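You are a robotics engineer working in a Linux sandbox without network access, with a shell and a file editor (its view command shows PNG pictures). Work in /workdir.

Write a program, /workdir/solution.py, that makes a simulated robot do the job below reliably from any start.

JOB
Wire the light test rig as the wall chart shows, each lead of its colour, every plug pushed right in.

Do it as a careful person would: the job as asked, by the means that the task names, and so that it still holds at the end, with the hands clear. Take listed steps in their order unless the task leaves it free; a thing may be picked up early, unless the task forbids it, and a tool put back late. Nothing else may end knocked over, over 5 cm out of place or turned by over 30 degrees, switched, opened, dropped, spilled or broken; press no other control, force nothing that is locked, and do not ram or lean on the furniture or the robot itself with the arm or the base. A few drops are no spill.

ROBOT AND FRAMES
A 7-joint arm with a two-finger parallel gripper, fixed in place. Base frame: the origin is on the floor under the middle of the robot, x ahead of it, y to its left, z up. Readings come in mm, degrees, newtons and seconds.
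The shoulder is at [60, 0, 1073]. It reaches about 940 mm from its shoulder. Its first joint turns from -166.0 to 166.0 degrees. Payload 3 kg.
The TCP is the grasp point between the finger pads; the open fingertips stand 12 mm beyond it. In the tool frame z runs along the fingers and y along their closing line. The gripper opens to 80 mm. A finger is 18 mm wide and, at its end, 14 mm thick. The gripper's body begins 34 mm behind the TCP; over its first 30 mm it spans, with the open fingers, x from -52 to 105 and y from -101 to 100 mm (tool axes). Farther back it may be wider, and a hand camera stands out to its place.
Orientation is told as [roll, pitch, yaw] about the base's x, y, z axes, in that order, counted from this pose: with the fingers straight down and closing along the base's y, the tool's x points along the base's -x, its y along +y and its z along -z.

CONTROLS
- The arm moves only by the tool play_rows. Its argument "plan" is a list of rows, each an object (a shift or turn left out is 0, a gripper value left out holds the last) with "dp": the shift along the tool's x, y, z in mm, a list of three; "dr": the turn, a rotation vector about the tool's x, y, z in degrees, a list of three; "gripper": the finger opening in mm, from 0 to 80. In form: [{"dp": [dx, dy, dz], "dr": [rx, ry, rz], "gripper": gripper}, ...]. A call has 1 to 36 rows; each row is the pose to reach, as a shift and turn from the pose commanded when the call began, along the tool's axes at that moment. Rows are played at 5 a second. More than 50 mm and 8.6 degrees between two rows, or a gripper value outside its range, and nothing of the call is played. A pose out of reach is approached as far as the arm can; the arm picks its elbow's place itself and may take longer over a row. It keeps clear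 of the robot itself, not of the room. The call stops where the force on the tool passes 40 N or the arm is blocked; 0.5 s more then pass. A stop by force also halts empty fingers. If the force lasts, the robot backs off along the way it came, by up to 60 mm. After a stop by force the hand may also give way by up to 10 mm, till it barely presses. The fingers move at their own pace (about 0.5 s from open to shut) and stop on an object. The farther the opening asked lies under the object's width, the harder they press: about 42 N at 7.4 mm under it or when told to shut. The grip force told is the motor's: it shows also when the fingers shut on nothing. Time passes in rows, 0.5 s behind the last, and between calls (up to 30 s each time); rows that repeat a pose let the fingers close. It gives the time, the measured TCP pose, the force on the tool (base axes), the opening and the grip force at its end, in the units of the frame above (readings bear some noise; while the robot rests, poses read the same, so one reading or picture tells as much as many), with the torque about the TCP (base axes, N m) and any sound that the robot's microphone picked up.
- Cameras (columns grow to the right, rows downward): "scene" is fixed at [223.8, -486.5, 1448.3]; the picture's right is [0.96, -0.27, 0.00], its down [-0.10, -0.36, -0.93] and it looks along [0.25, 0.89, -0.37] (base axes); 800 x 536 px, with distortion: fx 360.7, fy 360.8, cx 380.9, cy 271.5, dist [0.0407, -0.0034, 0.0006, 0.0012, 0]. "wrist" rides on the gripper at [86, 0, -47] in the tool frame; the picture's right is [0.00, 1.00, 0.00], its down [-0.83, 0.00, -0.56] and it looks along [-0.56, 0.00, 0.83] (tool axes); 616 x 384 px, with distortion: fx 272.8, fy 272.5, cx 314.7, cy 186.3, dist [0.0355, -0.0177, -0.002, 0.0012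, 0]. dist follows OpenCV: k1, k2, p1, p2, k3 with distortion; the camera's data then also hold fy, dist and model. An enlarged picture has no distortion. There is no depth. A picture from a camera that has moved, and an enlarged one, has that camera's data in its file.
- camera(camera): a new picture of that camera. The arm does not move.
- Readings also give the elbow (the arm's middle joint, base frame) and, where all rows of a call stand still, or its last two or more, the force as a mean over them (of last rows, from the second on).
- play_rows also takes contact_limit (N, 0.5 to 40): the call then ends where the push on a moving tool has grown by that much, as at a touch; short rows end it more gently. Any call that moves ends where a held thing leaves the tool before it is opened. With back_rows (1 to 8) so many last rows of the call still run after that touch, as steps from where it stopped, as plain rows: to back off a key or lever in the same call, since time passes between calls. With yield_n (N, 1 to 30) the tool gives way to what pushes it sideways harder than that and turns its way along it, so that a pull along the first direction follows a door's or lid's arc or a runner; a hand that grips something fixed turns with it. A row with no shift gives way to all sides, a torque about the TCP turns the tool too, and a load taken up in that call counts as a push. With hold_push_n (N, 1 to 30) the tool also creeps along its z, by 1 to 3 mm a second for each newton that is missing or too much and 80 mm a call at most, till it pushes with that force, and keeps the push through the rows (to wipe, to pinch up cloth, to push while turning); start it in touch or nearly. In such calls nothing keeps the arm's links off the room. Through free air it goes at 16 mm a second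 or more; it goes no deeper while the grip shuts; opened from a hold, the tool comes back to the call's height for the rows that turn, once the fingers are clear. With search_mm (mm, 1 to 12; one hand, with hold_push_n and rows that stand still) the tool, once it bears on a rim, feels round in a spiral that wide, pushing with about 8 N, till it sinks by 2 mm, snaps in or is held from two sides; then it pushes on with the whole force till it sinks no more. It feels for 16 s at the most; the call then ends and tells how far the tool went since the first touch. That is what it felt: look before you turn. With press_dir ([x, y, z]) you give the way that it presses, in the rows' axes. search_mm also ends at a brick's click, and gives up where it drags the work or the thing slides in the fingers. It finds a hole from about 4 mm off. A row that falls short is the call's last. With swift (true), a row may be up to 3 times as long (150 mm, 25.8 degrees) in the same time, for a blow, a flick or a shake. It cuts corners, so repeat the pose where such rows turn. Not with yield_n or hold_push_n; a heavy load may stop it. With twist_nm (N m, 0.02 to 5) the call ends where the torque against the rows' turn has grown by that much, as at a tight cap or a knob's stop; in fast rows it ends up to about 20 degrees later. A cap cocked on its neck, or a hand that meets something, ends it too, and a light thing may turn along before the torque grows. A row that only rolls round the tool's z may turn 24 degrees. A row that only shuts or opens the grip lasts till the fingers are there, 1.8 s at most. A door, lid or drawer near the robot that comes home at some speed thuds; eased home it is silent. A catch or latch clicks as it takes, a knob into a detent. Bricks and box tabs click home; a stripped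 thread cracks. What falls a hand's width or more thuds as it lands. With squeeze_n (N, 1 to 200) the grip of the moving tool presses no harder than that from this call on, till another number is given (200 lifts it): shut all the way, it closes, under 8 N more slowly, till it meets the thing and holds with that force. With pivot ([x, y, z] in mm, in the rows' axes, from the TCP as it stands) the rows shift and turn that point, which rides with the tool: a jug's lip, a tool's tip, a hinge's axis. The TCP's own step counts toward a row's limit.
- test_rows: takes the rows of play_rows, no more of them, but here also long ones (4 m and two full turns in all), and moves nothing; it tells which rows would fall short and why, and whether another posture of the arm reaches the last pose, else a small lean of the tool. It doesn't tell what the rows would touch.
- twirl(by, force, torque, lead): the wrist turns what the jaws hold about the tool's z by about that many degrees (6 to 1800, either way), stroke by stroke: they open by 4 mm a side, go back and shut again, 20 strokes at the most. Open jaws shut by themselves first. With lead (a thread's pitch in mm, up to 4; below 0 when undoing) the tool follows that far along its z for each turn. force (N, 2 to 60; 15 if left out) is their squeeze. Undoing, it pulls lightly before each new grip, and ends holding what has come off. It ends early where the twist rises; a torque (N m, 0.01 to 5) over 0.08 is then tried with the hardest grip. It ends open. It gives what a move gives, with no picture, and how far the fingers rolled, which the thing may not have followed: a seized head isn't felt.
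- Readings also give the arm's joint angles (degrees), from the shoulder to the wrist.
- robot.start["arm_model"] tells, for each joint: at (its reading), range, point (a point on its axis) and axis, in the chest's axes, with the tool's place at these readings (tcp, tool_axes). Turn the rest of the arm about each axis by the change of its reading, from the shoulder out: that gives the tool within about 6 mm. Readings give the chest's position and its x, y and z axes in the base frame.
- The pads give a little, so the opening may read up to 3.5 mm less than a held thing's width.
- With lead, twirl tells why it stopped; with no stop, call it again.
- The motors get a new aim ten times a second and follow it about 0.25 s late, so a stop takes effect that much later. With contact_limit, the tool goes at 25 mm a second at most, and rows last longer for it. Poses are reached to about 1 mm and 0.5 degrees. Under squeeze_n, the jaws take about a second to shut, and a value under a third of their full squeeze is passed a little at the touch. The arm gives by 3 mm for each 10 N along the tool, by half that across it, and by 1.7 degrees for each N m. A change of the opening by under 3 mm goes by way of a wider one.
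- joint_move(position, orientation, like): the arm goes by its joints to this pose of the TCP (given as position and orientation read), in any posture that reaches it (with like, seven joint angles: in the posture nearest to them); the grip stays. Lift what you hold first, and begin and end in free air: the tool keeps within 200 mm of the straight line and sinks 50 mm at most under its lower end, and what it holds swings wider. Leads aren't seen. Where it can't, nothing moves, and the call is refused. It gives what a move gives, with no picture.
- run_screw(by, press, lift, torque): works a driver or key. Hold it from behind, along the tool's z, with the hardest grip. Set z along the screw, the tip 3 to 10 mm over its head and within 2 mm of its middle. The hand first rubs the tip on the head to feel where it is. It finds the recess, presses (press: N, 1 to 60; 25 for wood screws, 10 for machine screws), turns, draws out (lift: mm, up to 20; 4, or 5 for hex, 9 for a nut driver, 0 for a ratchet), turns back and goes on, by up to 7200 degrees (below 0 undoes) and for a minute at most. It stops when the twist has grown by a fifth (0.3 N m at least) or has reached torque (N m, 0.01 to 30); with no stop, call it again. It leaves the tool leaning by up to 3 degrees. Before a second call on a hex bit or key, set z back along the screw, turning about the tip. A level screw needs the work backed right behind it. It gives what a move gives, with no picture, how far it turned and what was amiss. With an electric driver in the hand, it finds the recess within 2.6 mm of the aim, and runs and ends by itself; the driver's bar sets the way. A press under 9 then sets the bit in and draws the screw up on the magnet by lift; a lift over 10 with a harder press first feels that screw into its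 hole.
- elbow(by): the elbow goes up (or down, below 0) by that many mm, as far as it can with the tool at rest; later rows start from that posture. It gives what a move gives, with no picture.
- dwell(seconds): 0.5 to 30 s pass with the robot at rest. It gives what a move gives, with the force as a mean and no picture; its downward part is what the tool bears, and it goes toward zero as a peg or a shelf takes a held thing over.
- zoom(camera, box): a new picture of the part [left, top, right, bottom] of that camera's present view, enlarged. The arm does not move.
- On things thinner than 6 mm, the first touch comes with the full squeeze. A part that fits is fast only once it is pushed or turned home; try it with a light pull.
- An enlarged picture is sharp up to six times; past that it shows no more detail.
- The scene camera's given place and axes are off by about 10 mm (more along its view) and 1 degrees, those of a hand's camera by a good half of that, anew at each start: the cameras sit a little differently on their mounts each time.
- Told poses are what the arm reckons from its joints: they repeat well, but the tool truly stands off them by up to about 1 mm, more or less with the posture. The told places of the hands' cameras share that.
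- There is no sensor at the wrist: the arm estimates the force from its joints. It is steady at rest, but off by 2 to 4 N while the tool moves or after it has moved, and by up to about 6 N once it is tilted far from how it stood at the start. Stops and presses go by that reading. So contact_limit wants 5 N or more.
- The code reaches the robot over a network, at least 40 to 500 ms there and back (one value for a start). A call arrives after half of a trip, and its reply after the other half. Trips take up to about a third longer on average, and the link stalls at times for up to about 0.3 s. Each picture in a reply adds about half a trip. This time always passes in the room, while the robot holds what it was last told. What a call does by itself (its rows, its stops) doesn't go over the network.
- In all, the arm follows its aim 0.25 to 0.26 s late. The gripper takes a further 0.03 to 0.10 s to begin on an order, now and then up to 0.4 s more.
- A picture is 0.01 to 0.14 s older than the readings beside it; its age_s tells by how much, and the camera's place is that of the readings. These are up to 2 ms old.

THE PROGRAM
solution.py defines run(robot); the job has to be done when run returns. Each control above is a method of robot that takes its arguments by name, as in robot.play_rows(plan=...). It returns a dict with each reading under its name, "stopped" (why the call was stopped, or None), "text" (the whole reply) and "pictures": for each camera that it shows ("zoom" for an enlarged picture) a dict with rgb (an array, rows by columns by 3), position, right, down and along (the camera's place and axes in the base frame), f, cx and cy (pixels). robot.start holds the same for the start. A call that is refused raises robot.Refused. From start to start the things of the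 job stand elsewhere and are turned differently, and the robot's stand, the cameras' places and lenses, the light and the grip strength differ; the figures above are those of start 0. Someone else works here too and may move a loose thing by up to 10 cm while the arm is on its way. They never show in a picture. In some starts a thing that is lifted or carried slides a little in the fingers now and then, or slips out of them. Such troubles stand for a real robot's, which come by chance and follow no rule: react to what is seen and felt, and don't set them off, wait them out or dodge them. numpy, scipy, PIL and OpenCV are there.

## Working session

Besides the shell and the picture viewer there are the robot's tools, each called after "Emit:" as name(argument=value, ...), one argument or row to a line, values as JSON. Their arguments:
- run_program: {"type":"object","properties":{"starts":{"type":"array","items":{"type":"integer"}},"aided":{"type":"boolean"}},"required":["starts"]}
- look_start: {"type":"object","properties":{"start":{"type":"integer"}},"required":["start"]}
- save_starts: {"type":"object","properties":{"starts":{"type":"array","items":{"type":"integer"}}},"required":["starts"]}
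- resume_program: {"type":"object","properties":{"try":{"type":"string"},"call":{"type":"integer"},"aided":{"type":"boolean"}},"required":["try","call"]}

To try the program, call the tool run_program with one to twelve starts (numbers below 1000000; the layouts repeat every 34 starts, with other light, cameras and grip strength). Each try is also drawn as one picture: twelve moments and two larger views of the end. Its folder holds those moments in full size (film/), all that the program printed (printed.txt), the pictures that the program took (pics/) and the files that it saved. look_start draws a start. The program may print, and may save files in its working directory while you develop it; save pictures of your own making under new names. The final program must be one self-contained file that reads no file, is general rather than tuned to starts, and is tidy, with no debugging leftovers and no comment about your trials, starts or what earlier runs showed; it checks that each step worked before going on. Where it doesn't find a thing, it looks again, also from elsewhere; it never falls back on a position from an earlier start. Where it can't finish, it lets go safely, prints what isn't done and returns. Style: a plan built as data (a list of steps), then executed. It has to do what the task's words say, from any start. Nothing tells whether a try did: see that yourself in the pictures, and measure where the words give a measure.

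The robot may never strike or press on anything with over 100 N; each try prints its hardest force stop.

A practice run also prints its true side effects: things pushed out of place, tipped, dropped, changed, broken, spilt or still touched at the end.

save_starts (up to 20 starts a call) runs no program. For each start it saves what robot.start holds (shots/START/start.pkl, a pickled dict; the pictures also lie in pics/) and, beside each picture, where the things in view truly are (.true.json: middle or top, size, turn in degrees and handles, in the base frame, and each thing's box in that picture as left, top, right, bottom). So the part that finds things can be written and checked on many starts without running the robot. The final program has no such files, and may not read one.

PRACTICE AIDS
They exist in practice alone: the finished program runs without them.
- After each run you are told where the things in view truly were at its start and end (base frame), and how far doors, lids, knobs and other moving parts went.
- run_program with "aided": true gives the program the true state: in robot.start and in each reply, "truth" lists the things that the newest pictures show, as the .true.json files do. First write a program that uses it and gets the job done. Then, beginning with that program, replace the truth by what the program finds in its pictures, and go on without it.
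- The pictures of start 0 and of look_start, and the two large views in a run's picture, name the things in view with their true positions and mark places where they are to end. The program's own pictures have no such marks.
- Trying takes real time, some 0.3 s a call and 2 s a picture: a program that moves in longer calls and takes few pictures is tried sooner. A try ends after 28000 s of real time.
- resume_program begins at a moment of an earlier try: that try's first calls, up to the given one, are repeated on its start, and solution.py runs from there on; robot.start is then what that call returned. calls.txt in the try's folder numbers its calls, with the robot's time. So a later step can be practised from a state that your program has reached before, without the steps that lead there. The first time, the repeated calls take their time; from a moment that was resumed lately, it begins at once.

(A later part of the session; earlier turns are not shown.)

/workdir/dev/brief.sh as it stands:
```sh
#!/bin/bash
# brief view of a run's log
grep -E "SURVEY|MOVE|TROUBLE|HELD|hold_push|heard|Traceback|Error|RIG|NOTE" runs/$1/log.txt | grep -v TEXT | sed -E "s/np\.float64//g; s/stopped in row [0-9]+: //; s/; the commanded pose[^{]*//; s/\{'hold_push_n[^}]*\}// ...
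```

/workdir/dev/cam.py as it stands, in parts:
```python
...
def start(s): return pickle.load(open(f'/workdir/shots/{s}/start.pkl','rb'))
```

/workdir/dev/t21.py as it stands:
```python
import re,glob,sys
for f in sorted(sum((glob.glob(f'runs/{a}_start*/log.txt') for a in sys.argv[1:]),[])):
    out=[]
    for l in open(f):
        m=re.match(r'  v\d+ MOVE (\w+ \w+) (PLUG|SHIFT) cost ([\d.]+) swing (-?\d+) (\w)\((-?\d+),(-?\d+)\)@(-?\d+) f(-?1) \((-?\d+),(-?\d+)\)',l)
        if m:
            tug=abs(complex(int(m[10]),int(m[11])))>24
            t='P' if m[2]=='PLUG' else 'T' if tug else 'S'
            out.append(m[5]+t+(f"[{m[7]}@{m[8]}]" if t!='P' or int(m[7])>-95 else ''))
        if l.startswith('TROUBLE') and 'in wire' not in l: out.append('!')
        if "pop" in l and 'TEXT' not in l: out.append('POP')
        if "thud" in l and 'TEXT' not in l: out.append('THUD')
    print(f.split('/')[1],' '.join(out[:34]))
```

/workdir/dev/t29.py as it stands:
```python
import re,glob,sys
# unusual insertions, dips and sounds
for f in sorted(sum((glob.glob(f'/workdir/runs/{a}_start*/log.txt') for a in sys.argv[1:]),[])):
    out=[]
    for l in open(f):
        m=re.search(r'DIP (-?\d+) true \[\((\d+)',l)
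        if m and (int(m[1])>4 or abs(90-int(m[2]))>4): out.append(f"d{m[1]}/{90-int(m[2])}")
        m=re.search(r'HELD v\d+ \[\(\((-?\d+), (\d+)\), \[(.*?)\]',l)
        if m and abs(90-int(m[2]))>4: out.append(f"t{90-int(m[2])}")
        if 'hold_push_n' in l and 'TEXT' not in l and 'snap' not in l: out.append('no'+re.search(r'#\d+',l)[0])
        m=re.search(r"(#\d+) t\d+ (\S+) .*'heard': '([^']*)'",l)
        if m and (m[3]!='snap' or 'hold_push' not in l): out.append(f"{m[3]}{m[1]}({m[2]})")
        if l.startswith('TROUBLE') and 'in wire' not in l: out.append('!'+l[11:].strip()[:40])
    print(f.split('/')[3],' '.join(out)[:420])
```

Emit:
run_program(
  starts=[105,113,114,115,116,117,118,119,120,121,122,123],
  aided=true,
)

```text
start 105: the program ran to its end; ended at 726 s after 339 calls; force stops 0; side effects: none; picture: runs/018_start105/film.png
truly, at the start (base frame, mm): black test lead middle [168.0, 581.0, 743.0]; black barrel plug middle [82.0, 531.0, 747.0], turned 135.0 degrees; black barrel plug middle [119.0, 495.0, 747.0], turned 135.0 degrees; black test lead middle [380.0, 523.0, 743.0]; black barrel plug middle [295.0, 494.0, 747.0], turned 129.0 degrees; black barrel plug middle [328.0, 454.0, 747.0], turned 129.0 degrees; green test lead middle [464.0, 275.0, 743.0]; green barrel plug middle [358.0, 216.0, 747.0], turned 132.0 degrees; green barrel plug middle [393.0, 177.0, 747.0], turned 132.0 degrees; blue test lead middle [696.0, 130.0, 743.0]; blue barrel plug middle [584.0, 89.0, 747.0], turned 120.0 degrees; blue barrel plug middle [610.0, 44.0, 747.0], turned 120.0 degrees; red test lead middle [480.0, 375.0, 744.0]; red barrel plug middle [367.0, 333.0, 747.0], turned 122.0 degrees; red barrel plug middle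 [395.0, 290.0, 747.0], turned 122.0 degrees
truly, at the end (base frame, mm): black test lead middle [245.0, 565.0, 763.0]; black barrel plug middle [340.0, 602.0, 782.0], turned -45.0 degrees; black barrel plug middle [280.0, 661.0, 783.0], turned -45.0 degrees; black test lead middle [366.0, 484.0, 777.0]; black barrel plug middle [376.0, 565.0, 783.0], turned -45.0 degrees; black barrel plug middle [427.0, 514.0, 782.0], turned -45.0 degrees; green test lead middle [492.0, 314.0, 755.0]; green barrel plug middle [653.0, 289.0, 782.0], turned -46.0 degrees; green barrel plug middle [458.0, 483.0, 782.0], turned -44.0 degrees; blue test lead middle [562.0, 281.0, 771.0]; blue barrel plug middle [489.0, 452.0, 782.0], turned -47.0 degrees; blue barrel plug middle [720.0, 221.0, 782.0], turned -45.0 degrees; red test lead middle [475.0, 349.0, 764.0]; red barrel plug middle [586.0, 356.0, 783.0], turned -45.0 degrees; red barrel plug middle [521.0, 421.0, 782.0], turned -45.0 degrees
truly, parts that move: door lever turns from 0 (shut) to 40 (open) degrees: -0 at the start, -0 to -0 on the way, -0 at the end
The rig is wired as the chart shows.

start 113: the program ran to its end; ended at 725 s after 354 calls; force stops 0; side effects: none; picture: runs/018_start113/film.png
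truly, at the start (base frame, mm): black test lead middle [267.0, 650.0, 744.0]; black barrel plug middle [180.0, 603.0, 747.0], turned 133.0 degrees; black barrel plug middle [215.0, 565.0, 747.0], turned 133.0 degrees; black test lead middle [235.0, 559.0, 743.0]; black barrel plug middle [159.0, 494.0, 747.0], turned 146.0 degrees; black barrel plug middle [202.0, 465.0, 747.0], turned 146.0 degrees; green test lead middle [451.0, 450.0, 744.0]; green barrel plug middle [406.0, 341.0, 747.0], turned 167.0 degrees; green barrel plug middle [447.0, 328.0, 747.0], turned 172.0 degrees; blue test lead middle [580.0, 307.0, 743.0]; blue barrel plug middle [530.0, 197.0, 747.0], turned 168.0 degrees; blue barrel plug middle [581.0, 186.0, 747.0], turned 168.0 degrees; red test lead middle [425.0, 416.0, 743.0]; red barrel plug middle [306.0, 409.0, 747.0], turned 111.0 degrees; red barrel plug middle [319.0, 357.0, 747.0], turned 104.0 degrees
truly, at the end (base frame, mm): black test lead middle [254.0, 659.0, 763.0]; black barrel plug middle [304.0, 708.0, 783.0], turned -44.0 degrees; black barrel plug middle [245.0, 767.0, 783.0], turned -43.0 degrees; black test lead middle [288.0, 613.0, 767.0]; black barrel plug middle [392.0, 620.0, 782.0], turned -45.0 degrees; black barrel plug middle [341.0, 671.0, 782.0], turned 135.0 degrees; green test lead middle [480.0, 453.0, 765.0]; green barrel plug middle [423.0, 589.0, 782.0], turned -45.0 degrees; blue test lead middle [524.0, 385.0, 761.0]; blue barrel plug middle [454.0, 558.0, 782.0], turned -45.0 degrees; blue barrel plug middle [685.0, 327.0, 782.0], turned -45.0 degrees; red test lead middle [475.0, 451.0, 758.0]; red barrel plug middle [550.0, 462.0, 782.0], turned -45.0 degrees; red barrel plug middle [485.0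, 527.0, 782.0], turned -45.0 degrees
blue lead from splitter B to blue IN: the fingers closed on nothing; looking again
The rig is wired as the chart shows.

start 114: the program ran to its end; ended at 624 s after 301 calls; force stops 0; side effects: none; picture: runs/018_start114/film.png
truly, at the start (base frame, mm): black test lead middle [237.0, 633.0, 743.0]; black barrel plug middle [143.0, 598.0, 747.0], turned 125.0 degrees; black barrel plug middle [173.0, 556.0, 747.0], turned 125.0 degrees; black test lead middle [311.0, 592.0, 744.0]; black barrel plug middle [237.0, 540.0, 747.0], turned 146.0 degrees; black barrel plug middle [280.0, 511.0, 747.0], turned 146.0 degrees; green test lead middle [502.0, 381.0, 743.0]; green barrel plug middle [428.0, 304.0, 747.0], turned 159.0 degrees; green barrel plug middle [476.0, 285.0, 747.0], turned 159.0 degrees; blue test lead middle [598.0, 269.0, 743.0]; blue barrel plug middle [519.0, 197.0, 747.0], turned 135.0 degrees; blue barrel plug middle [556.0, 161.0, 747.0], turned 135.0 degrees; red test lead middle [406.0, 486.0, 743.0]; red barrel plug middle [333.0, 443.0, 747.0], turned 120.0 degrees; red barrel plug middle [359.0, 398.0, 747.0], turned 120.0 degrees
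truly, at the end (base frame, mm): black test lead middle [183.0, 630.0, 763.0]; black barrel plug middle [268.0, 672.0, 783.0], turned -45.0 degrees; black barrel plug middle [209.0, 732.0, 783.0], turned -44.0 degrees; black test lead middle [299.0, 544.0, 767.0]; black barrel plug middle [357.0, 585.0, 782.0], turned -45.0 degrees; black barrel plug middle [306.0, 636.0, 782.0], turned 135.0 degrees; green test lead middle [436.0, 426.0, 773.0]; green barrel plug middle [387.0, 554.0, 783.0], turned -44.0 degrees; green barrel plug middle [582.0, 359.0, 782.0], turned -45.0 degrees; blue test lead middle [484.0, 349.0, 762.0]; blue barrel plug middle [419.0, 523.0, 782.0], turned -45.0 degrees; blue barrel plug middle [649.0, 292.0, 783.0], turned -45.0 degrees; red test lead middle [460.0, 419.0, 756.0]; red barrel plug middle [515.0, 426.0, 782.0], turned -45.0 degrees; red barrel plug middle [450.0, 492.0, 782.0], turned -45.0 degrees
truly, parts that move: door lever turns from 0 (shut) to 40 (open) degrees: -0 at the start, -0 to -0 on the way, -0 at the end
The rig is wired as the chart shows.

start 115: the program ran to its end; ended at 526 s after 280 calls; force stops 0; side effects: none; picture: runs/018_start115/film.png
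truly, at the start (base frame, mm): black test lead middle [247.0, 620.0, 744.0]; black barrel plug middle [174.0, 549.0, 747.0], turned 151.0 degrees; black barrel plug middle [220.0, 527.0, 747.0], turned 146.0 degrees; black test lead middle [304.0, 569.0, 744.0]; black barrel plug middle [268.0, 478.0, 747.0], turned 171.0 degrees; black barrel plug middle [315.0, 470.0, 747.0], turned 172.0 degrees; green test lead middle [569.0, 330.0, 744.0]; green barrel plug middle [481.0, 245.0, 747.0], turned 143.0 degrees; green barrel plug middle [523.0, 224.0, 747.0], turned 142.0 degrees; blue test lead middle [747.0, 242.0, 743.0]; blue barrel plug middle [637.0, 224.0, 747.0], turned 96.0 degrees; blue barrel plug middle [643.0, 173.0, 747.0], turned 96.0 degrees; red test lead middle [529.0, 328.0, 743.0]; red barrel plug middle [408.0, 328.0, 747.0], turned 108.0 degrees; red barrel plug middle [421.0, 278.0, 747.0], turned 106.0 degrees
truly, at the end (base frame, mm): black test lead middle [313.0, 661.0, 764.0]; black barrel plug middle [375.0, 708.0, 782.0], turned -45.0 degrees; black barrel plug middle [315.0, 767.0, 782.0], turned 135.0 degrees; black test lead middle [388.0, 620.0, 762.0]; black barrel plug middle [463.0, 620.0, 782.0], turned -45.0 degrees; black barrel plug middle [412.0, 671.0, 783.0], turned 134.0 degrees; green test lead middle [522.0, 422.0, 760.0]; green barrel plug middle [688.0, 395.0, 782.0], turned -45.0 degrees; green barrel plug middle [494.0, 589.0, 782.0], turned -45.0 degrees; blue test lead middle [591.0, 382.0, 766.0]; blue barrel plug middle [525.0, 558.0, 782.0], turned -45.0 degrees; blue barrel plug middle [754.0, 328.0, 782.0], turned -48.0 degrees; red test lead middle [522.0, 405.0, 755.0]; red barrel plug middle [621.0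, 462.0, 782.0], turned -45.0 degrees; red barrel plug middle [556.0, 527.0, 782.0], turned -45.0 degrees
truly, parts that move: door lever turns from 0 (shut) to 40 (open) degrees: -0 at the start, -0 to -0 on the way, -0 at the end
The rig is wired as the chart shows.

start 116: the program ran to its end; ended at 567 s after 274 calls; force stops 0; side effects: none; picture: runs/018_start116/film.png
truly, at the start (base frame, mm): black test lead middle [299.0, 589.0, 743.0]; black barrel plug middle [201.0, 572.0, 747.0], turned 115.0 degrees; black barrel plug middle [223.0, 525.0, 747.0], turned 115.0 degrees; black test lead middle [349.0, 505.0, 743.0]; black barrel plug middle [261.0, 460.0, 747.0], turned 133.0 degrees; black barrel plug middle [296.0, 421.0, 747.0], turned 133.0 degrees; green test lead middle [555.0, 341.0, 743.0]; green barrel plug middle [458.0, 270.0, 747.0], turned 138.0 degrees; green barrel plug middle [496.0, 236.0, 747.0], turned 138.0 degrees; blue test lead middle [674.0, 175.0, 743.0]; blue barrel plug middle [561.0, 133.0, 747.0], turned 123.0 degrees; blue barrel plug middle [589.0, 90.0, 747.0], turned 123.0 degrees; red test lead middle [467.0, 500.0, 743.0]; red barrel plug middle [363.0, 492.0, 747.0], turned 117.0 degrees; red barrel plug middle [386.0, 446.0, 747.0], turned 117.0 degrees
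truly, at the end (base frame, mm): black test lead middle [247.0, 634.0, 762.0]; black barrel plug middle [340.0, 673.0, 782.0], turned -45.0 degrees; black barrel plug middle [280.0, 732.0, 782.0], turned -45.0 degrees; black test lead middle [339.0, 542.0, 762.0]; black barrel plug middle [427.0, 585.0, 782.0], turned -45.0 degrees; black barrel plug middle [376.0, 636.0, 782.0], turned -44.0 degrees; green test lead middle [486.0, 388.0, 757.0]; green barrel plug middle [653.0, 359.0, 782.0], turned -45.0 degrees; green barrel plug middle [458.0, 554.0, 782.0], turned -45.0 degrees; blue test lead middle [545.0, 349.0, 762.0]; blue barrel plug middle [490.0, 522.0, 783.0], turned -43.0 degrees; blue barrel plug middle [720.0, 292.0, 782.0], turned -45.0 degrees; red test lead middle [534.0, 376.0, 778.0]; red barrel plug middle [586.0, 427.0, 782.0], turned -45.0 degrees; red barrel plug middle [521.0, 492.0, 782.0], turned 135.0 degrees
The rig is wired as the chart shows.

start 117: the program ran to its end; ended at 578 s after 295 calls; force stops 0; side effects: none; picture: runs/018_start117/film.png
truly, at the start (base frame, mm): black test lead middle [77.0, 709.0, 743.0]; black barrel plug middle [13.0, 633.0, 747.0], turned 155.0 degrees; black barrel plug middle [60.0, 611.0, 747.0], turned 155.0 degrees; black test lead middle [231.0, 582.0, 743.0]; black barrel plug middle [132.0, 568.0, 747.0], turned 113.0 degrees; black barrel plug middle [153.0, 521.0, 747.0], turned 113.0 degrees; green test lead middle [356.0, 456.0, 743.0]; green barrel plug middle [297.0, 351.0, 747.0], turned 163.0 degrees; green barrel plug middle [346.0, 336.0, 747.0], turned 163.0 degrees; blue test lead middle [505.0, 230.0, 743.0]; blue barrel plug middle [386.0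, 228.0, 747.0], turned 100.0 degrees; blue barrel plug middle [395.0, 177.0, 747.0], turned 100.0 degrees; red test lead middle [279.0, 626.0, 774.0]; red barrel plug middle [236.0, 527.0, 747.0], turned 160.0 degrees; red barrel plug middle [284.0, 509.0, 747.0], turned 160.0 degrees
truly, at the end (base frame, mm): black test lead middle [107.0, 704.0, 762.0]; black barrel plug middle [198.0, 743.0, 782.0], turned -45.0 degrees; black barrel plug middle [139.0, 803.0, 782.0], turned -45.0 degrees; black test lead middle [219.0, 603.0, 762.0]; black barrel plug middle [286.0, 655.0, 782.0], turned -44.0 degrees; black barrel plug middle [235.0, 707.0, 782.0], turned -54.0 degrees; green test lead middle [348.0, 457.0, 757.0]; green barrel plug middle [511.0, 430.0, 783.0], turned -45.0 degrees; green barrel plug middle [317.0, 625.0, 782.0], turned -45.0 degrees; blue test lead middle [410.0, 422.0, 762.0]; blue barrel plug middle [348.0, 593.0, 782.0], turned -45.0 degrees; blue barrel plug middle [579.0, 363.0, 782.0], turned -45.0 degrees; red test lead middle [328.0, 535.0, 767.0]; red barrel plug middle [379.0, 562.0, 782.0], turned -45.0 degrees; red barrel plug middle [444.0, 497.0, 782.0], turned -46.0 degrees
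truly, parts that move: door lever turns from 0 (shut) to 40 (open) degrees: -0 at the start, -0 to -0 on the way, -0 at the end
The rig is wired as the chart shows.

start 118: the program ran to its end; ended at 649 s after 300 calls; force stops 0; side effects: none; picture: runs/018_start118/film.png
truly, at the start (base frame, mm): black test lead middle [184.0, 601.0, 743.0]; black barrel plug middle [140.0, 512.0, 747.0], turned 169.0 degrees; black barrel plug middle [191.0, 502.0, 747.0], turned 169.0 degrees; black test lead middle [244.0, 481.0, 745.0]; black barrel plug middle [158.0, 431.0, 747.0], turned 134.0 degrees; black barrel plug middle [193.0, 396.0, 747.0], turned 136.0 degrees; green test lead middle [470.0, 195.0, 743.0]; green barrel plug middle [356.0, 153.0, 747.0], turned 123.0 degrees; green barrel plug middle [384.0, 110.0, 747.0], turned 123.0 degrees; blue test lead middle [585.0, 231.0, 743.0]; blue barrel plug middle [495.0, 175.0, 747.0], turned 171.0 degrees; blue barrel plug middle [546.0, 167.0, 747.0], turned 171.0 degrees; red test lead middle [297.0, 452.0, 743.0]; red barrel plug middle [222.0, 357.0, 747.0], turned 154.0 degrees; red barrel plug middle [269.0, 334.0, 747.0], turned 153.0 degrees
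truly, at the end (base frame, mm): black test lead middle [189.0, 557.0, 769.0]; black barrel plug middle [269.0, 602.0, 783.0], turned -45.0 degrees; black barrel plug middle [209.0, 661.0, 782.0], turned 95.0 degrees; black test lead middle [267.0, 472.0, 762.0]; black barrel plug middle [357.0, 514.0, 782.0], turned -45.0 degrees; black barrel plug middle [305.0, 565.0, 783.0], turned -45.0 degrees; green test lead middle [439.0, 321.0, 770.0]; green barrel plug middle [581.0, 289.0, 782.0], turned -47.0 degrees; green barrel plug middle [388.0, 483.0, 782.0], turned -44.0 degrees; blue test lead middle [485.0, 288.0, 762.0]; blue barrel plug middle [649.0, 221.0, 782.0], turned -45.0 degrees; blue barrel plug middle [419.0, 452.0, 782.0], turned -44.0 degrees; red test lead middle [418.0, 312.0, 755.0]; red barrel plug middle [450.0, 421.0, 782.0], turned -45.0 degrees; red barrel plug middle [515.0, 356.0, 782.0], turned -45.0 degrees
truly, parts that move: door lever turns from 0 (shut) to 40 (open) degrees: -0 at the start, -0 to -0 on the way, -0 at the end
The rig is wired as the chart shows.

start 119: the program ran to its end; ended at 616 s after 280 calls; force stops 0; side effects: none; picture: runs/018_start119/film.png
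truly, at the start (base frame, mm): black test lead middle [157.0, 640.0, 743.0]; black barrel plug middle [58.0, 634.0, 747.0], turned 109.0 degrees; black barrel plug middle [75.0, 585.0, 747.0], turned 109.0 degrees; black test lead middle [249.0, 624.0, 743.0]; black barrel plug middle [180.0, 553.0, 747.0], turned 151.0 degrees; black barrel plug middle [226.0, 528.0, 747.0], turned 152.0 degrees; green test lead middle [457.0, 361.0, 743.0]; green barrel plug middle [337.0, 358.0, 747.0], turned 103.0 degrees; green barrel plug middle [349.0, 308.0, 747.0], turned 104.0 degrees; blue test lead middle [489.0, 333.0, 743.0]; blue barrel plug middle [385.0, 266.0, 747.0], turned 131.0 degrees; blue barrel plug middle [425.0, 235.0, 747.0], turned 134.0 degrees; red test lead middle [360.0, 545.0, 743.0]; red barrel plug middle [252.0, 491.0, 747.0], turned 129.0 degrees; red barrel plug middle [285.0, 451.0, 747.0], turned 129.0 degrees
truly, at the end (base frame, mm): black test lead middle [175.0, 706.0, 762.0]; black barrel plug middle [269.0, 743.0, 782.0], turned -45.0 degrees; black barrel plug middle [209.0, 803.0, 782.0], turned -45.0 degrees; black test lead middle [271.0, 611.0, 762.0]; black barrel plug middle [357.0, 656.0, 782.0], turned -45.0 degrees; black barrel plug middle [305.0, 706.0, 783.0], turned -44.0 degrees; green test lead middle [427.0, 469.0, 772.0]; green barrel plug middle [582.0, 430.0, 782.0], turned -45.0 degrees; green barrel plug middle [388.0, 624.0, 782.0], turned 135.0 degrees; blue test lead middle [499.0, 429.0, 782.0]; blue barrel plug middle [649.0, 363.0, 782.0], turned -44.0 degrees; blue barrel plug middle [419.0, 593.0, 783.0], turned -44.0 degrees; red test lead middle [410.0, 501.0, 764.0]; red barrel plug middle [515.0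, 496.0, 783.0], turned -43.0 degrees; red barrel plug middle [450.0, 562.0, 782.0], turned -45.0 degrees; blue t-shirt middle [685.0, 96.0, 788.0], its own corners (two of the hem, then the upper outer ends) [[613.0, 157.0, 748.0], [706.0, 102.0, 746.0], [537.0, 61.0, 756.0], [679.0, 187.0, 745.0]], the middle of its top edge [741.0, -5.0, 748.0], 12% lying open
truly, parts that move: door lever turns from 0 (shut) to 40 (open) degrees: -0 at the start, -0 to -0 on the way, -0 at the end
The rig is wired as the chart shows.

start 120: the program ran to its end; ended at 668 s after 274 calls; force stops 0; side effects: none; picture: runs/018_start120/film.png
truly, at the start (base frame, mm): black test lead middle [217.0, 624.0, 743.0]; black barrel plug middle [146.0, 554.0, 747.0], turned 150.0 degrees; black barrel plug middle [191.0, 528.0, 747.0], turned 150.0 degrees; black test lead middle [403.0, 430.0, 743.0]; black barrel plug middle [303.0, 428.0, 747.0], turned 106.0 degrees; black barrel plug middle [318.0, 378.0, 747.0], turned 106.0 degrees; green test lead middle [544.0, 201.0, 744.0]; green barrel plug middle [428.0, 167.0, 747.0], turned 120.0 degrees; green barrel plug middle [453.0, 123.0, 747.0], turned 117.0 degrees; blue test lead middle [659.0, 187.0, 744.0]; blue barrel plug middle [596.0, 86.0, 747.0], turned 160.0 degrees; blue barrel plug middle [644.0, 66.0, 747.0], turned 162.0 degrees; red test lead middle [506.0, 356.0, 743.0]; red barrel plug middle [390.0, 328.0, 747.0], turned 117.0 degrees; red barrel plug middle [413.0, 283.0, 747.0], turned 117.0 degrees
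truly, at the end (base frame, mm): black test lead middle [246.0, 565.0, 762.0]; black barrel plug middle [340.0, 602.0, 782.0], turned -45.0 degrees; black barrel plug middle [280.0, 661.0, 782.0], turned -45.0 degrees; black test lead middle [341.0, 470.0, 763.0]; black barrel plug middle [427.0, 514.0, 782.0], turned -45.0 degrees; black barrel plug middle [376.0, 565.0, 783.0], turned -45.0 degrees; green test lead middle [522.0, 312.0, 764.0]; green barrel plug middle [653.0, 289.0, 782.0], turned -45.0 degrees; green barrel plug middle [458.0, 483.0, 782.0], turned 135.0 degrees; blue test lead middle [547.0, 290.0, 767.0]; blue barrel plug middle [720.0, 221.0, 782.0], turned -45.0 degrees; blue barrel plug middle [489.0, 452.0, 783.0], turned -45.0 degrees; red test lead middle [482.0, 339.0, 767.0]; red barrel plug middle [586.0, 356.0, 782.0], turned -45.0 degrees; red barrel plug middle [521.0, 421.0, 782.0], turned 135.0 degrees
The rig is wired as the chart shows.

start 121: the program ran to its end; ended at 645 s after 318 calls; force stops 0; side effects: none; picture: runs/018_start121/film.png
truly, at the start (base frame, mm): black test lead middle [267.0, 579.0, 743.0]; black barrel plug middle [207.0, 500.0, 747.0], turned 158.0 degrees; black barrel plug middle [255.0, 480.0, 747.0], turned 158.0 degrees; black test lead middle [310.0, 423.0, 743.0]; black barrel plug middle [216.0, 391.0, 747.0], turned 124.0 degrees; black barrel plug middle [245.0, 348.0, 747.0], turned 124.0 degrees; green test lead middle [479.0, 266.0, 743.0]; green barrel plug middle [399.0, 173.0, 747.0], turned 149.0 degrees; green barrel plug middle [447.0, 151.0, 747.0], turned 149.0 degrees; blue test lead middle [658.0, 231.0, 743.0]; blue barrel plug middle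 [559.0, 185.0, 747.0], turned 162.0 degrees; blue barrel plug middle [608.0, 170.0, 747.0], turned 162.0 degrees; red test lead middle [503.0, 333.0, 743.0]; red barrel plug middle [390.0, 313.0, 747.0], turned 113.0 degrees; red barrel plug middle [394.0, 276.0, 747.0], turned 109.0 degrees
truly, at the end (base frame, mm): black test lead middle [249.0, 562.0, 762.0]; black barrel plug middle [340.0, 602.0, 782.0], turned -45.0 degrees; black barrel plug middle [280.0, 661.0, 782.0], turned -45.0 degrees; black test lead middle [338.0, 472.0, 762.0]; black barrel plug middle [427.0, 514.0, 782.0], turned -45.0 degrees; black barrel plug middle [376.0, 565.0, 782.0], turned -45.0 degrees; green test lead middle [510.0, 342.0, 767.0]; green barrel plug middle [653.0, 289.0, 782.0], turned -45.0 degrees; green barrel plug middle [458.0, 483.0, 782.0], turned -44.0 degrees; blue test lead middle [593.0, 315.0, 778.0]; blue barrel plug middle [490.0, 451.0, 783.0], turned -42.0 degrees; blue barrel plug middle [720.0, 221.0, 782.0], turned -45.0 degrees; red test lead middle [477.0, 317.0, 768.0]; red barrel plug middle [586.0, 356.0, 782.0], turned -45.0 degrees; red barrel plug middle [521.0, 421.0, 782.0], turned 135.0 degrees; blue t-shirt middle [756.0, -45.0, 788.0], its own corners (two of the hem, then the upper outer ends) [[684.0, 15.0, 748.0], [777.0, -39.0, 746.0], [608.0, -80.0, 756.0], [749.0, 46.0, 745.0]], the middle of its top edge [812.0, -147.0, 748.0], 12% lying open
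The rig is wired as the chart shows.

start 122: the program ran to its end; ended at 637 s after 301 calls; force stops 0; side effects: none; picture: runs/018_start122/film.png
truly, at the start (base frame, mm): black test lead middle [186.0, 636.0, 743.0]; black barrel plug middle [106.0, 610.0, 747.0], turned 111.0 degrees; black barrel plug middle [125.0, 562.0, 747.0], turned 111.0 degrees; black test lead middle [296.0, 502.0, 743.0]; black barrel plug middle [208.0, 456.0, 747.0], turned 133.0 degrees; black barrel plug middle [243.0, 418.0, 747.0], turned 133.0 degrees; green test lead middle [386.0, 315.0, 743.0]; green barrel plug middle [345.0, 201.0, 747.0], turned 173.0 degrees; green barrel plug middle [396.0, 194.0, 747.0], turned 173.0 degrees; blue test lead middle [550.0, 236.0, 743.0]; blue barrel plug middle [451.0, 172.0, 747.0], turned 137.0 degrees; blue barrel plug middle [489.0, 137.0, 747.0], turned 137.0 degrees; red test lead middle [283.0, 347.0, 745.0]; red barrel plug middle [164.0, 376.0, 747.0], turned 136.0 degrees; red barrel plug middle [201.0, 340.0, 747.0], turned 136.0 degrees
truly, at the end (base frame, mm): black test lead middle [159.0, 594.0, 767.0]; black barrel plug middle [234.0, 637.0, 782.0], turned -45.0 degrees; black barrel plug middle [174.0, 697.0, 782.0], turned -45.0 degrees; black test lead middle [234.0, 506.0, 764.0]; black barrel plug middle [321.0, 550.0, 783.0], turned -46.0 degrees; black barrel plug middle [270.0, 600.0, 783.0], turned -43.0 degrees; green test lead middle [394.0, 383.0, 761.0]; green barrel plug middle [351.0, 518.0, 782.0], turned -46.0 degrees; green barrel plug middle [546.0, 324.0, 782.0], turned -46.0 degrees; blue test lead middle [437.0, 318.0, 762.0]; blue barrel plug middle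 [613.0, 257.0, 783.0], turned -47.0 degrees; blue barrel plug middle [383.0, 487.0, 782.0], turned -45.0 degrees; red test lead middle [374.0, 398.0, 761.0]; red barrel plug middle [480.0, 391.0, 782.0], turned -45.0 degrees; red barrel plug middle [414.0, 456.0, 782.0], turned -45.0 degrees; blue t-shirt middle [650.0, -10.0, 788.0], its own corners (two of the hem, then the upper outer ends) [[578.0, 51.0, 748.0], [671.0, -4.0, 746.0], [502.0, -45.0, 756.0], [643.0, 81.0, 745.0]], the middle of its top edge [706.0, -111.0, 748.0], 12% lying open
The rig is wired as the chart shows.

start 123: the program ran to its end; ended at 592 s after 279 calls; force stops 0; side effects: none; picture: runs/018_start123/film.png
truly, at the start (base frame, mm): black test lead middle [244.0, 681.0, 743.0]; black barrel plug middle [150.0, 648.0, 747.0], turned 125.0 degrees; black barrel plug middle [180.0, 605.0, 747.0], turned 125.0 degrees; black test lead middle [417.0, 627.0, 743.0]; black barrel plug middle [337.0, 588.0, 747.0], turned 134.0 degrees; black barrel plug middle [373.0, 551.0, 747.0], turned 134.0 degrees; green test lead middle [613.0, 353.0, 743.0]; green barrel plug middle [494.0, 351.0, 747.0], turned 100.0 degrees; green barrel plug middle [503.0, 302.0, 747.0], turned 110.0 degrees; blue test lead middle [662.0, 265.0, 743.0]; blue barrel plug middle [552.0, 218.0, 747.0], turned 124.0 degrees; blue barrel plug middle [580.0, 175.0, 747.0], turned 126.0 degrees; red test lead middle [465.0, 447.0, 743.0]; red barrel plug middle [344.0, 452.0, 747.0], turned 100.0 degrees; red barrel plug middle [353.0, 401.0, 747.0], turned 100.0 degrees
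truly, at the end (base frame, mm): black test lead middle [280.0, 671.0, 762.0]; black barrel plug middle [375.0, 708.0, 782.0], turned -45.0 degrees; black barrel plug middle [316.0, 767.0, 782.0], turned -45.0 degrees; black test lead middle [388.0, 578.0, 770.0]; black barrel plug middle [462.0, 620.0, 782.0], turned -45.0 degrees; black barrel plug middle [412.0, 671.0, 782.0], turned 135.0 degrees; green test lead middle [540.0, 438.0, 775.0]; green barrel plug middle [688.0, 395.0, 782.0], turned -45.0 degrees; green barrel plug middle [494.0, 589.0, 782.0], turned 135.0 degrees; blue test lead middle [605.0, 393.0, 783.0]; blue barrel plug middle [755.0, 327.0, 782.0], turned -44.0 degrees; blue barrel plug middle [525.0, 558.0, 782.0], turned -45.0 degrees; red test lead middle [519.0, 454.0, 769.0]; red barrel plug middle [621.0, 462.0, 783.0], turned -45.0 degrees; red barrel plug middle [556.0, 527.0, 782.0], turned -45.0 degrees; blue t-shirt middle [791.0, 61.0, 788.0], its own corners (two of the hem, then the upper outer ends) [[719.0, 121.0, 748.0], [812.0, 67.0, 746.0], [643.0, 26.0, 756.0], [785.0, 152.0, 745.0]], the middle of its top edge [847.0, -41.0, 748.0], 12% lying open
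truly, parts that move: door lever turns from 0 (shut) to 40 (open) degrees: -0 at the start, -0 to -0 on the way, -0 at the end
The rig is wired as the chart shows.
```

```bash
cd /workdir && python dev/t21.py 018; python dev/t29.py 018; dev/brief.sh 018_start105 200 | head -32; ls runs/017_start105/pics | grep png | sed -n 18,60p | tr '\n' ' '
```

```text
018_start105 kS[-123@174] kP kS[-116@-87] kP kP kP gP gP rP rP bS[-220@161] bP bP
018_start113 kP kP kP kP gS[-201@-150] gP gS[-179@-141] gP rP rP bP ! bS[-210@-152] bP bP
018_start114 kP kP kP kP rP rP gS[-162@-158] gP gP bP bP
018_start115 kP kP kP kP rP rP gP gP bP bP
018_start116 kP kP rP rP kP kP gP gP bP bP
018_start117 kP kP kP kP rP rS[-139@-160] rP gP gP bP bP
018_start118 kP kP kP kP rP rP gP gP bP bS[-153@-158] bP
018_start119 kP kP kP kP gP gP rP rP bP bP
018_start120 kP kP kP kP rP rP gP gP bP bP
018_start121 kP kP kP kP rP rP bP bS[-161@-115] bP gP gS[-255@-152] gP
018_start122 kP kP kP kP rP rP gP gS[-257@-119] gP bP bP
018_start123 kP kP kP kP gP gP rP rP bP bP
018_start105 
018_start113 d8/9 d6/8 d32/0 !pick the fingers closed on nothing
018_start114 d6/7
018_start115 
018_start116 
018_start117 d6/5
018_start118 d0/5 t5 d12/12
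018_start119 d2/5 t5
018_start120 
018_start121 d16/16
018_start122 
018_start123 
SURVEY v10 k(-388,-247)@180:1.48 k(-336,-247)@180:1.47 k(-211,-122)@174:1.49 k(-159,-127)@173:1.51 r(-46,-186)@166:1.34 r(4,-197)@170:1.38 g(31,-275)@176:1.46 g(82,-278)@180:1.50 b(280,-204)@164:1.42 
SURVEY v13 k(-388,-246)@180:1.45 k(-336,-246)@180:1.46 k(-211,-122)@174:1.47 k(-159,-127)@174:1.50 r(-46,-186)@166:1.35 r(4,-197)@170:1.38 g(31,-274)@176:1.48 g(82,-277)@177:1.49 b(280,-203)@165:1.39 
RIG Frame(origin=array([530.52770267, 430.13298064, 740.58961182]), heading=(45.02202006310451)) [-1.69 -1.67 -1.99 -0.47  0.41  0.26]
NOTE order ['splitter IN', 'dimmer IN', 'green IN', 'red IN', 'blue IN']
MOVE splitter IN SHIFT cost 1.57 swing -174 k(-211,-122)@174 f1 (0,0) a0 k0 g4.5 l0.7 d0.0
  v14 MOVE splitter IN SHIFT cost 1.57 swing -174 k(-211,-123)@174 f1 (0,0) a0 k0 g4.5 l0.7 d0.0
SURVEY v17 k(-388,-246)@180:1.44 k(-336,-246)@180:1.48 k(-267,-104)@40:1.46 k(-176,-149)@-50:1.26 r(-46,-186)@166:1.35 r(4,-197)@170:1.37 g(31,-274)@175:1.46 g(82,-277)@180:1.49 b(280,-203)@164:1.40 b
MOVE dimmer OUT PLUG cost 0.00 swing -40 k(-267,-104)@40 f1 (-6,0) a0 k0 g6 l0.7 d0.0
  v19 MOVE dimmer OUT PLUG cost 0.00 swing -41 k(-268,-104)@41 f1 (-6,0) a0 k0 g6 l0.7 d0
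   HELD v20 [((0, 90), [-0.2, 5.2, -8.3])]
   #67 t133 insert/push_in play10  at -205.8,-17.6,51.9 w12.9 f[ 0. -9. -1.]  sank{'went': [3.7, 5.1, 1.9], 'heard': 'snap'}
SURVEY v23 k(-388,-246)@179:1.44 k(-336,-246)@180:1.47 k(-170,-115)@-89:1.49 r(-46,-186)@166:1.35 r(4,-196)@170:1.39 g(31,-274)@176:1.47 g(82,-278)@177:1.50 b(280,-204)@164:1.43 b(330,-217)@168:1.43 |
MOVE splitter IN SHIFT cost 1.81 swing 89 k(-170,-115)@-89 f1 (7,0) a0 k0 g4.5 l0.7 d0.0
  v24 MOVE splitter IN SHIFT cost 2.04 swing 87 k(-169,-116)@-87 f1 (14,0) a0 k0 g4.5 l0.7 d0.0
SURVEY v27 k(-388,-246)@180:1.44 k(-336,-245)@180:1.47 k(-122,-131)@-68:1.44 r(-46,-185)@166:1.35 r(4,-197)@170:1.37 g(31,-274)@175:1.47 g(82,-278)@177:1.50 b(280,-204)@164:1.41 b(330,-217)@168:1.44 |
MOVE splitter IN PLUG cost 0.17 swing 68 k(-122,-131)@-68 f1 (-6,0) a0 k0 g3 l0.7 d0.0
  v29 MOVE splitter IN PLUG cost 0.00 swing 68 k(-123,-132)@-68 f1 (-6,0) a0 k0 g6 l0.7 d0
   HELD v30 [((0, 90), [0.4, 3.9, -8.7])]
   #109 t218 insert/push_in play10  at -133.2,-16.8,50.3 w12.9 f[ 0. -9. -1.]  sank{'went': [4.1, 4.9, -0.1], 'heard': 'snap'}
SURVEY v33 k(-388,-246)@179:1.46 k(-336,-246)@180:1.46 r(-47,-185)@166:1.32 r(4,-196)@170:1.37 g(31,-274)@176:1.48 g(82,-277)@180:1.50 b(280,-203)@164:1.40 b(330,-217)@168:1.42 | IN dimUT:1.1,1 splIN:
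MOVE dimmer IN PLUG cost 0.00 swing -179 k(-388,-246)@179 f1 (-6,0) a0 k0 g6 l0.7 d0.0
  v35 MOVE dimmer IN PLUG cost 0.00 swing -180 k(-388,-246)@180 f1 (-6,0) a0 k0 g6 l0.7 d0
   HELD v36 [((0, 89), [0.2, 4.2, -7.8])]
   #135 t275 insert/push_in play10  at -256.6,-17.8,49.1 w12.9 f[-1. -9. -1.]  sank{'went': [3.9, 4.1, -0.6], 'heard': 'snap'}
SURVEY v39 k(-329,-253)@119:1.37 r(-46,-185)@166:1.34 r(4,-197)@170:1.38 g(31,-275)@175:1.47 g(82,-278)@180:1.49 b(280,-203)@164:1.41 b(330,-217)@168:1.43 | IN dimIN:1.1,2 dimUT:1.1,2 splIN:1.1,0 | TW
MOVE supply OUT PLUG cost 0.00 swing -119 k(-329,-253)@119 f1 (-6,0) a0 k0 g6 l0.7 d0.0
  v41 MOVE supply OUT PLUG cost 0.00 swing -118 k(-328,-253)@118 f1 (-6,0) a0 k0 g6 l0.7 d0
   HELD v42 [((0, 90), [0.6, 5.7, -8.6])]
   #159 t330 insert/push_in play10  at -341.3,-17.6,51.0 w12.9 f[ 1. -8. -1.]  sank{'went': [4.0, 4.9, 1.7], 'heard': 'snap'}
SURVEY v45 r(-46,-185)@166:1.33 r(4,-196)@170:1.37 g(31,-274)@176:1.46 g(82,-277)@180:1.49 b(280,-204)@165:1.39 b(330,-217)@168:1.44 | IN supUT:1.1,1 dimIN:1.1,1 dimUT:1.1,1 splIN:1.1,0 | TW 126 154 
MOVE green IN PLUG cost 0.00 swing -176 g(31,-274)@176 f1 (-6,0) a0 k0 g6 l0.7 d0.0
  v47 MOVE green IN PLUG cost 0.00 swing -175 g(30,-276)@175 f1 (-6,0) a0 k0 g6 l0.7 d0
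063_wrist.png 065_wrist.png 069_wrist.png 072_wrist.png 074_wrist.png 092_wrist.png 095_wrist.png 097_wrist.png 099_wrist.png 102_wrist.png 114_wrist.png 116_wrist.png 118_wrist.png 121_wrist.png 123_wrist.png 135_wrist.png 137_wrist.png 139_wrist.png 141_wrist.png 156_wrist.png 159_wrist.png 161_wrist.png 163_wrist.png 165_wrist.png 182_wrist.png 184_wrist.png 186_wrist.png 189_wrist.png 192_wrist.png 210_wrist.png 212_wrist.png 214_wrist.png 217_wrist.png 219_wrist.png 236_wrist.png 238_wrist.png 240_wrist.png 243_wrist.png 245_wrist.png 263_wrist.png 265_wrist.png 267_wrist.png 269_wrist.png 
```

```bash
cd /workdir && sed -n 54,150p runs/017_start105/calls.txt | awk '{printf "%s:%s:%s ",$1,$2,substr($4,1,4)}'; ls runs/017_start105/pics | grep png | sed -n 1,45p | tr '\n' ' '; python - <<'E'
import glob,cv2,numpy as np
d='/workdir/runs/017_start105/pics/'
fs=sorted(glob.glob(d+'*wrist.png'))
sel=[f for f in fs if 54<=int(f.split('/')[-1][:3])<=165]
ims=[]
for f in sel[:24]:
    im=cv2.resize(cv2.imread(f),None,fx=0.62,fy=0.62,interpolation=cv2.INTER_AREA); cv2.putText(im,f.split('/')[-1][:3],(5,20),0,0.7,(0,255,255),2); ims.append(im)
while len(ims)%4: ims.append(ims[0]*0)
cv2.imwrite('/workdir/tmp/a.png',np.vstack([np.hstack(ims[i:i+4]) for i in range(0,len(ims),4)]))
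E
```

```text
54:97.0:came 55:101.8:play 56:101.9:came 57:104.0:play 58:104.2:came 59:107.2:play 60:110.0:play 61:111.7:play 62:113.8:play 63:117.2:play 64:119.5:play 65:121.6:play 66:125.4:play 67:127.0:play 68:128.3:play 69:130.0:play 70:131.6:play 71:133.9:play 72:134.0:came 73:136.4:play 74:136.6:came 75:139.0:play 76:139.2:came 77:143.0:play 78:143.2:came 79:145.4:play 80:145.5:came 81:148.6:play 82:151.4:play 83:153.1:play 84:156.1:play 85:157.4:play 86:158.6:play 87:160.3:play 88:162.2:play 89:165.2:play 90:165.4:came 91:167.8:play 92:167.9:came 93:170.4:play 94:170.5:came 95:174.4:play 96:174.5:came 97:176.8:play 98:176.9:came 99:180.0:play 100:182.8:play 101:184.5:play 102:187.1:play 103:188.4:play 104:189.6:play 105:191.3:play 106:193.2:play 107:196.0:play 108:196.2:came 109:198.6:play 110:198.7:came 111:201.3:play 112:201.5:came 113:205.2:play 114:205.4:came 115:211.2:play 116:213.3:play 117:215.9:play 118:217.6:play 119:219.5:play 120:221.3:play 121:223.6:play 122:225.3:play 123:226.5:play 124:228.2:play 125:230.0:play 126:234.1:play 127:234.3:came 128:236.9:play 129:237.0:came 130:239.4:play 131:239.6:came 132:244.2:play 133:244.4:came 134:246.5:play 135:246.6:came 136:249.6:play 137:252.3:play 138:254.0:play 139:256.0:play 140:260.1:play 141:262.4:play 142:264.7:play 143:271.8:play 144:273.5:play 145:274.8:play 146:276.4:play 147:278.1:play 148:280.3:play 149:280.5:came 150:283.1:play 000_scene.png 000_wrist.png 004_wrist.png 006_wrist.png 009_wrist.png 011_wrist.png 014_wrist.png 016_wrist.png 019_wrist.png 021_wrist.png 024_wrist.png 026_wrist.png 029_wrist.png 037_wrist.png 039_wrist.png 042_wrist.png 046_wrist.png 063_wrist.png 065_wrist.png 069_wrist.png 072_wrist.png 074_wrist.png 092_wrist.png 095_wrist.png 097_wrist.png 099_wrist.png 102_wrist.png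 114_wrist.png 116_wrist.png 118_wrist.png 121_wrist.png 123_wrist.png 135_wrist.png 137_wrist.png 139_wrist.png 141_wrist.png 156_wrist.png 159_wrist.png 161_wrist.png 163_wrist.png 165_wrist.png 182_wrist.png 184_wrist.png 186_wrist.png 189_wrist.png 
```

View /workdir/tmp/a.png

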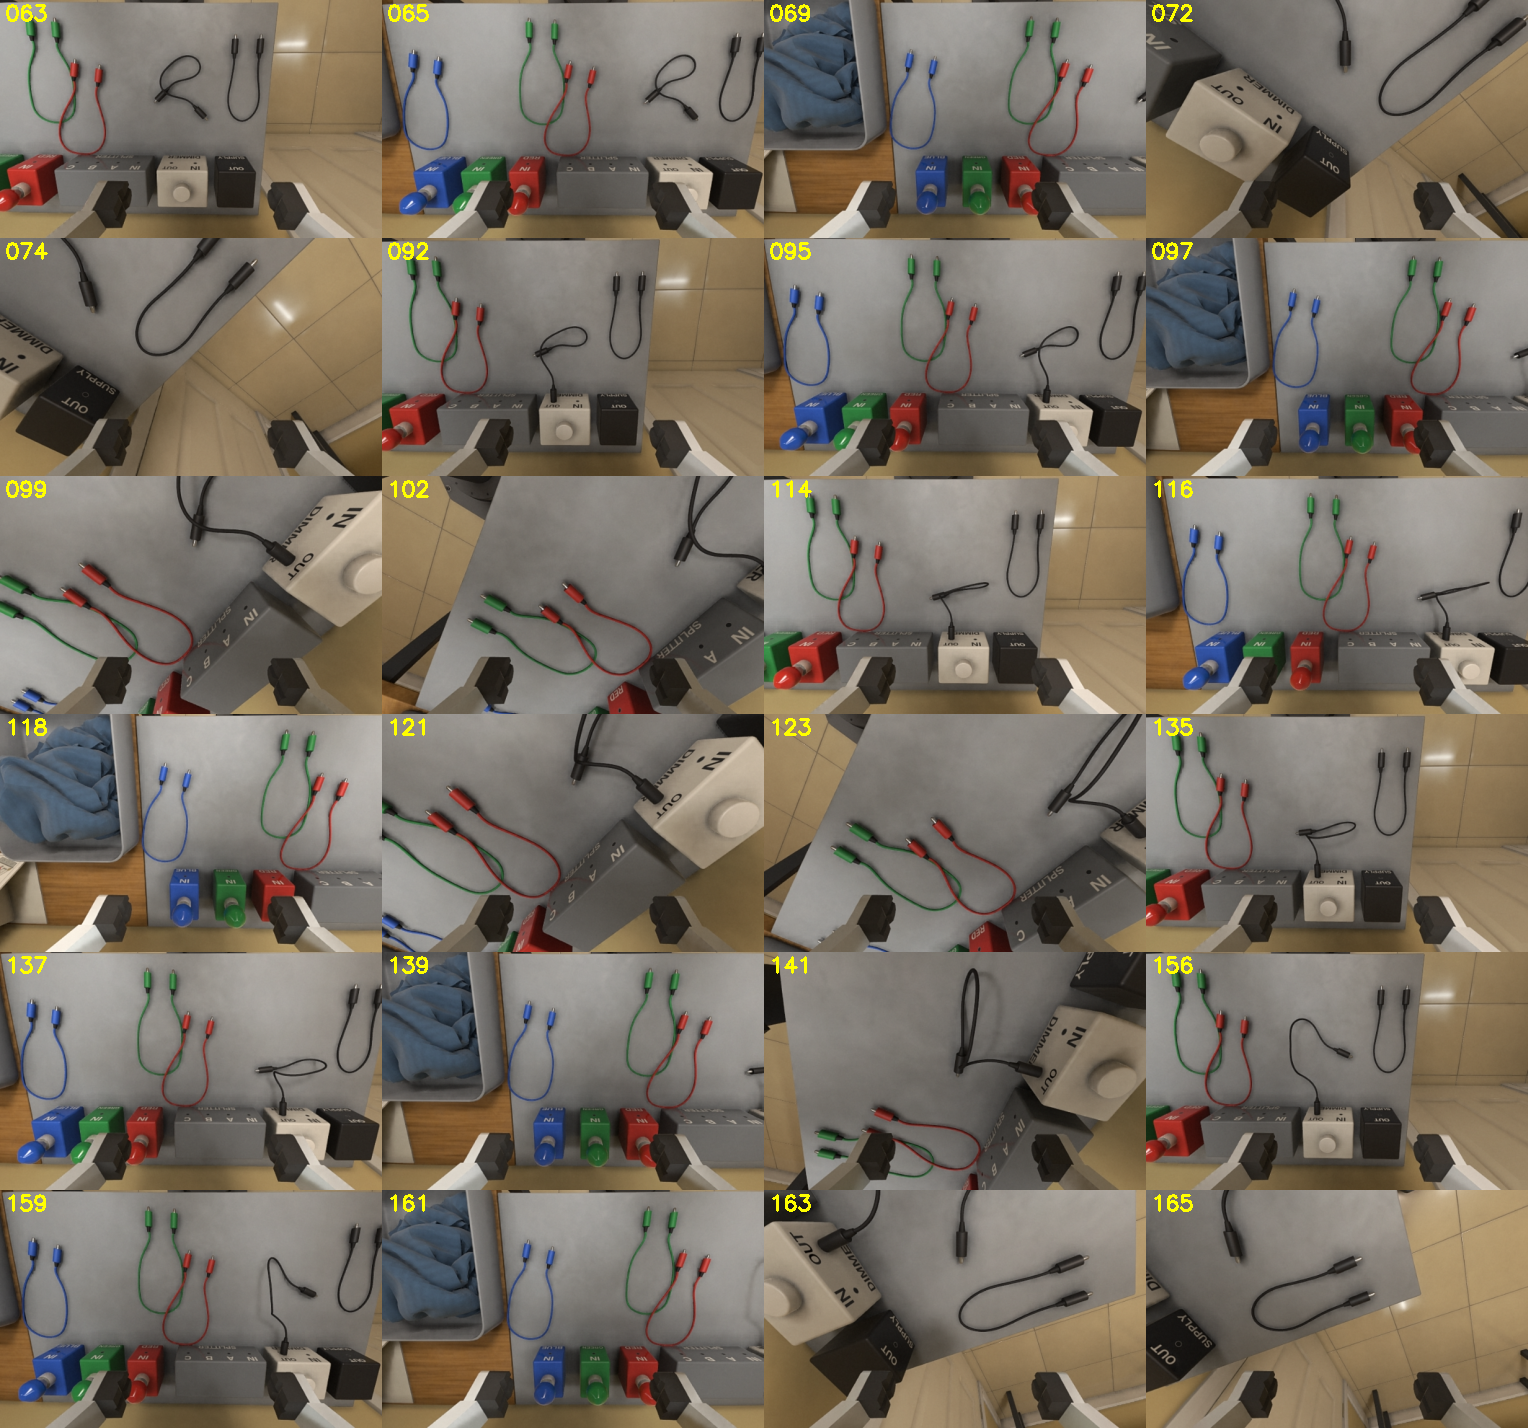

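```bash
cd /workdir && cat > solution.py <<'E'
def run(robot):
    print(robot.start["text"][:600])
E
sed -n 150,378p runs/017_start105/calls.txt | awk 'BEGIN{p=283.1}{printf "%s:%.1f%s ",$1,$2-p,($4=="play_rows"?"":substr($4,1,1)); p=$2}'; echo; grep -n -B3 -A8 "DIP 32" runs/018_start113/log.txt | cut -c1-230
```

```text
150:0.0 151:0.1c 152:2.4 153:0.2c 154:6.5 155:1.6 156:0.2c 157:2.1 158:0.1c 159:3.2 160:2.9 161:1.7 162:2.0 163:6.2 164:1.7 165:2.2 166:2.5 167:15.4 168:1.5 169:1.3 170:1.6 171:1.7 172:2.2 173:2.2j 174:0.2c 175:2.6 176:0.1c 177:2.4 178:0.2c 179:5.3 180:0.2c 181:2.0 182:0.2c 183:3.2 184:2.6 185:1.7 186:2.1 187:5.2 188:2.3 189:2.4 190:10.2 191:1.6 192:1.3 193:1.7 194:1.6 195:2.3 196:1.9j 197:0.2c 198:2.6 199:0.2c 200:2.6 201:0.1c 202:6.9 203:1.4 204:0.2c 205:2.1 206:0.1c 207:3.1 208:2.6 209:1.7 210:2.1 211:6.1 212:1.5 213:2.3 214:2.5 215:7.6 216:1.5 217:1.3 218:1.6 219:1.7 220:2.2 221:2.4j 222:0.1c 223:2.6 224:0.2c 225:2.6 226:0.1c 227:5.2 228:0.1c 229:2.1 230:0.1c 231:3.1 232:2.8 233:1.7 234:2.1 235:5.4 236:2.3 237:2.6 238:8.8 239:1.7 240:1.3 241:1.6 242:1.7 243:2.2 244:1.9j 245:0.1c 246:2.4 247:0.2c 248:2.4 249:0.2c 250:6.0 251:1.3 252:0.1c 253:2.1 254:0.1c 255:3.1 256:2.8 257:1.7 258:2.1 259:6.0 260:1.3 261:2.3 262:2.5 263:10.3 264:1.7 265:1.3 266:1.7 267:1.7 268:2.2 269:2.2j 270:0.2c 271:2.6 272:0.1c 273:2.4 274:0.2c 275:5.9 276:0.1c 277:2.1 278:0.1c 279:3.1 280:2.8 281:1.7 282:2.1 283:6.2 284:2.3 285:2.7 286:7.3 287:1.5 288:1.3 289:1.6 290:1.7 291:2.5 292:2.0j 293:0.1c 294:2.4 295:0.2c 296:2.4 297:0.1c 298:5.9 299:0.1c 300:2.8 301:2.7 302:1.6 303:2.1 304:4.3 305:1.8 306:2.3 307:1.7 308:1.2 309:1.7 310:1.9 311:5.0 312:0.2c 313:2.6 314:0.1c 315:2.4 316:0.2c 317:5.8 318:0.2c 319:2.0 320:0.2c 321:3.0 322:2.7 323:1.6 324:2.1 325:5.9 326:2.2 327:2.5 328:8.1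 329:1.7 330:1.2 331:1.7 332:1.7 333:2.4 334:1.9j 335:0.1c 336:2.4 337:0.2c 338:2.4 339:0.1c 340:4.3 341:1.8j 342:0.2c 343:2.0 344:0.2c 345:3.2 346:2.7 347:1.6 348:2.1 349:5.2 350:2.3 351:2.5 352:8.7 353:1.7 354:1.3 355:1.6 356:1.7 357:2.3 358:1.8j 359:0.2c 360:2.6 361:0.1c 362:2.6 363:0.2c 364:3.2 365:2.9 366:1.6 367:2.7 368:2.3 369:1.3 370:1.2 371:1.7 372:1.7 373:2.2 374:0.2c 375:2.4 376:0.1c 377:2.6 378:0.2c 
257-MOVE blue IN PLUG cost 0.67 swing 146 b(309,-188)@-146 f1 (-6,0) a0 k20 g6 l0.7 d0.0
258-   #269 t557 look_closer play21  at 358.5,-223.3,166.6 w80.0 f[ 2.  0. -0.] q[ 30  14 -18 128  20  40  78]  
259-   #271 t559 look_closer/look_from_aside play6  at 468.7,-147.3,167.7 w80.0 f[ 1.  0. -0.] q[ 22  33 -17  98  22  53  74]  
260:   DIP 32 true [(90, 7.0)] base 134
261-  v71 MOVE blue IN PLUG cost 0.67 swing 146 b(309,-188)@-146 f1 (-6,0) a0 k20 g6 l0.7 d24
262-   #273 t562 pick play12  at 307.0,-185.9,46.1 w33.5 f[ 1. -0. -1.] q[ 29  30  -9 124  29  27  76]  
263-   #274 t565 pick play10 {'contact_limit': 7} at 307.3,-186.3,23.3 w33.5 f[ 0. -0.  0.] q[ 28  34  -8 124  30  24  75]  
264-   #275 t566 pick play4  at 308.0,-185.3,26.7 w0.0 f[ 1. -0.  6.] q[ 29  33  -8 124  30  24  75]  
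265-TROUBLE in pick the fingers closed on nothing
266-   #276 t568 recover/let_go play4  at 308.1,-185.4,27.1 w24.0 f[ 1. -1. -0.] q[ 29  33  -8 124  30  24  75]  
267-   #277 t570 recover/let_go/rise play3  at 307.4,-186.1,41.0 w24.0 f[ 1. -1.  0.] q[ 30  31  -9 124  29  26  76]  
268-   #278 t571 recover/let_go/rise play3  at 308.2,-185.6,45.5 w24.0 f[ 1. -0. -1.] q[ 30  31 -10 124  29  27  77]  
```

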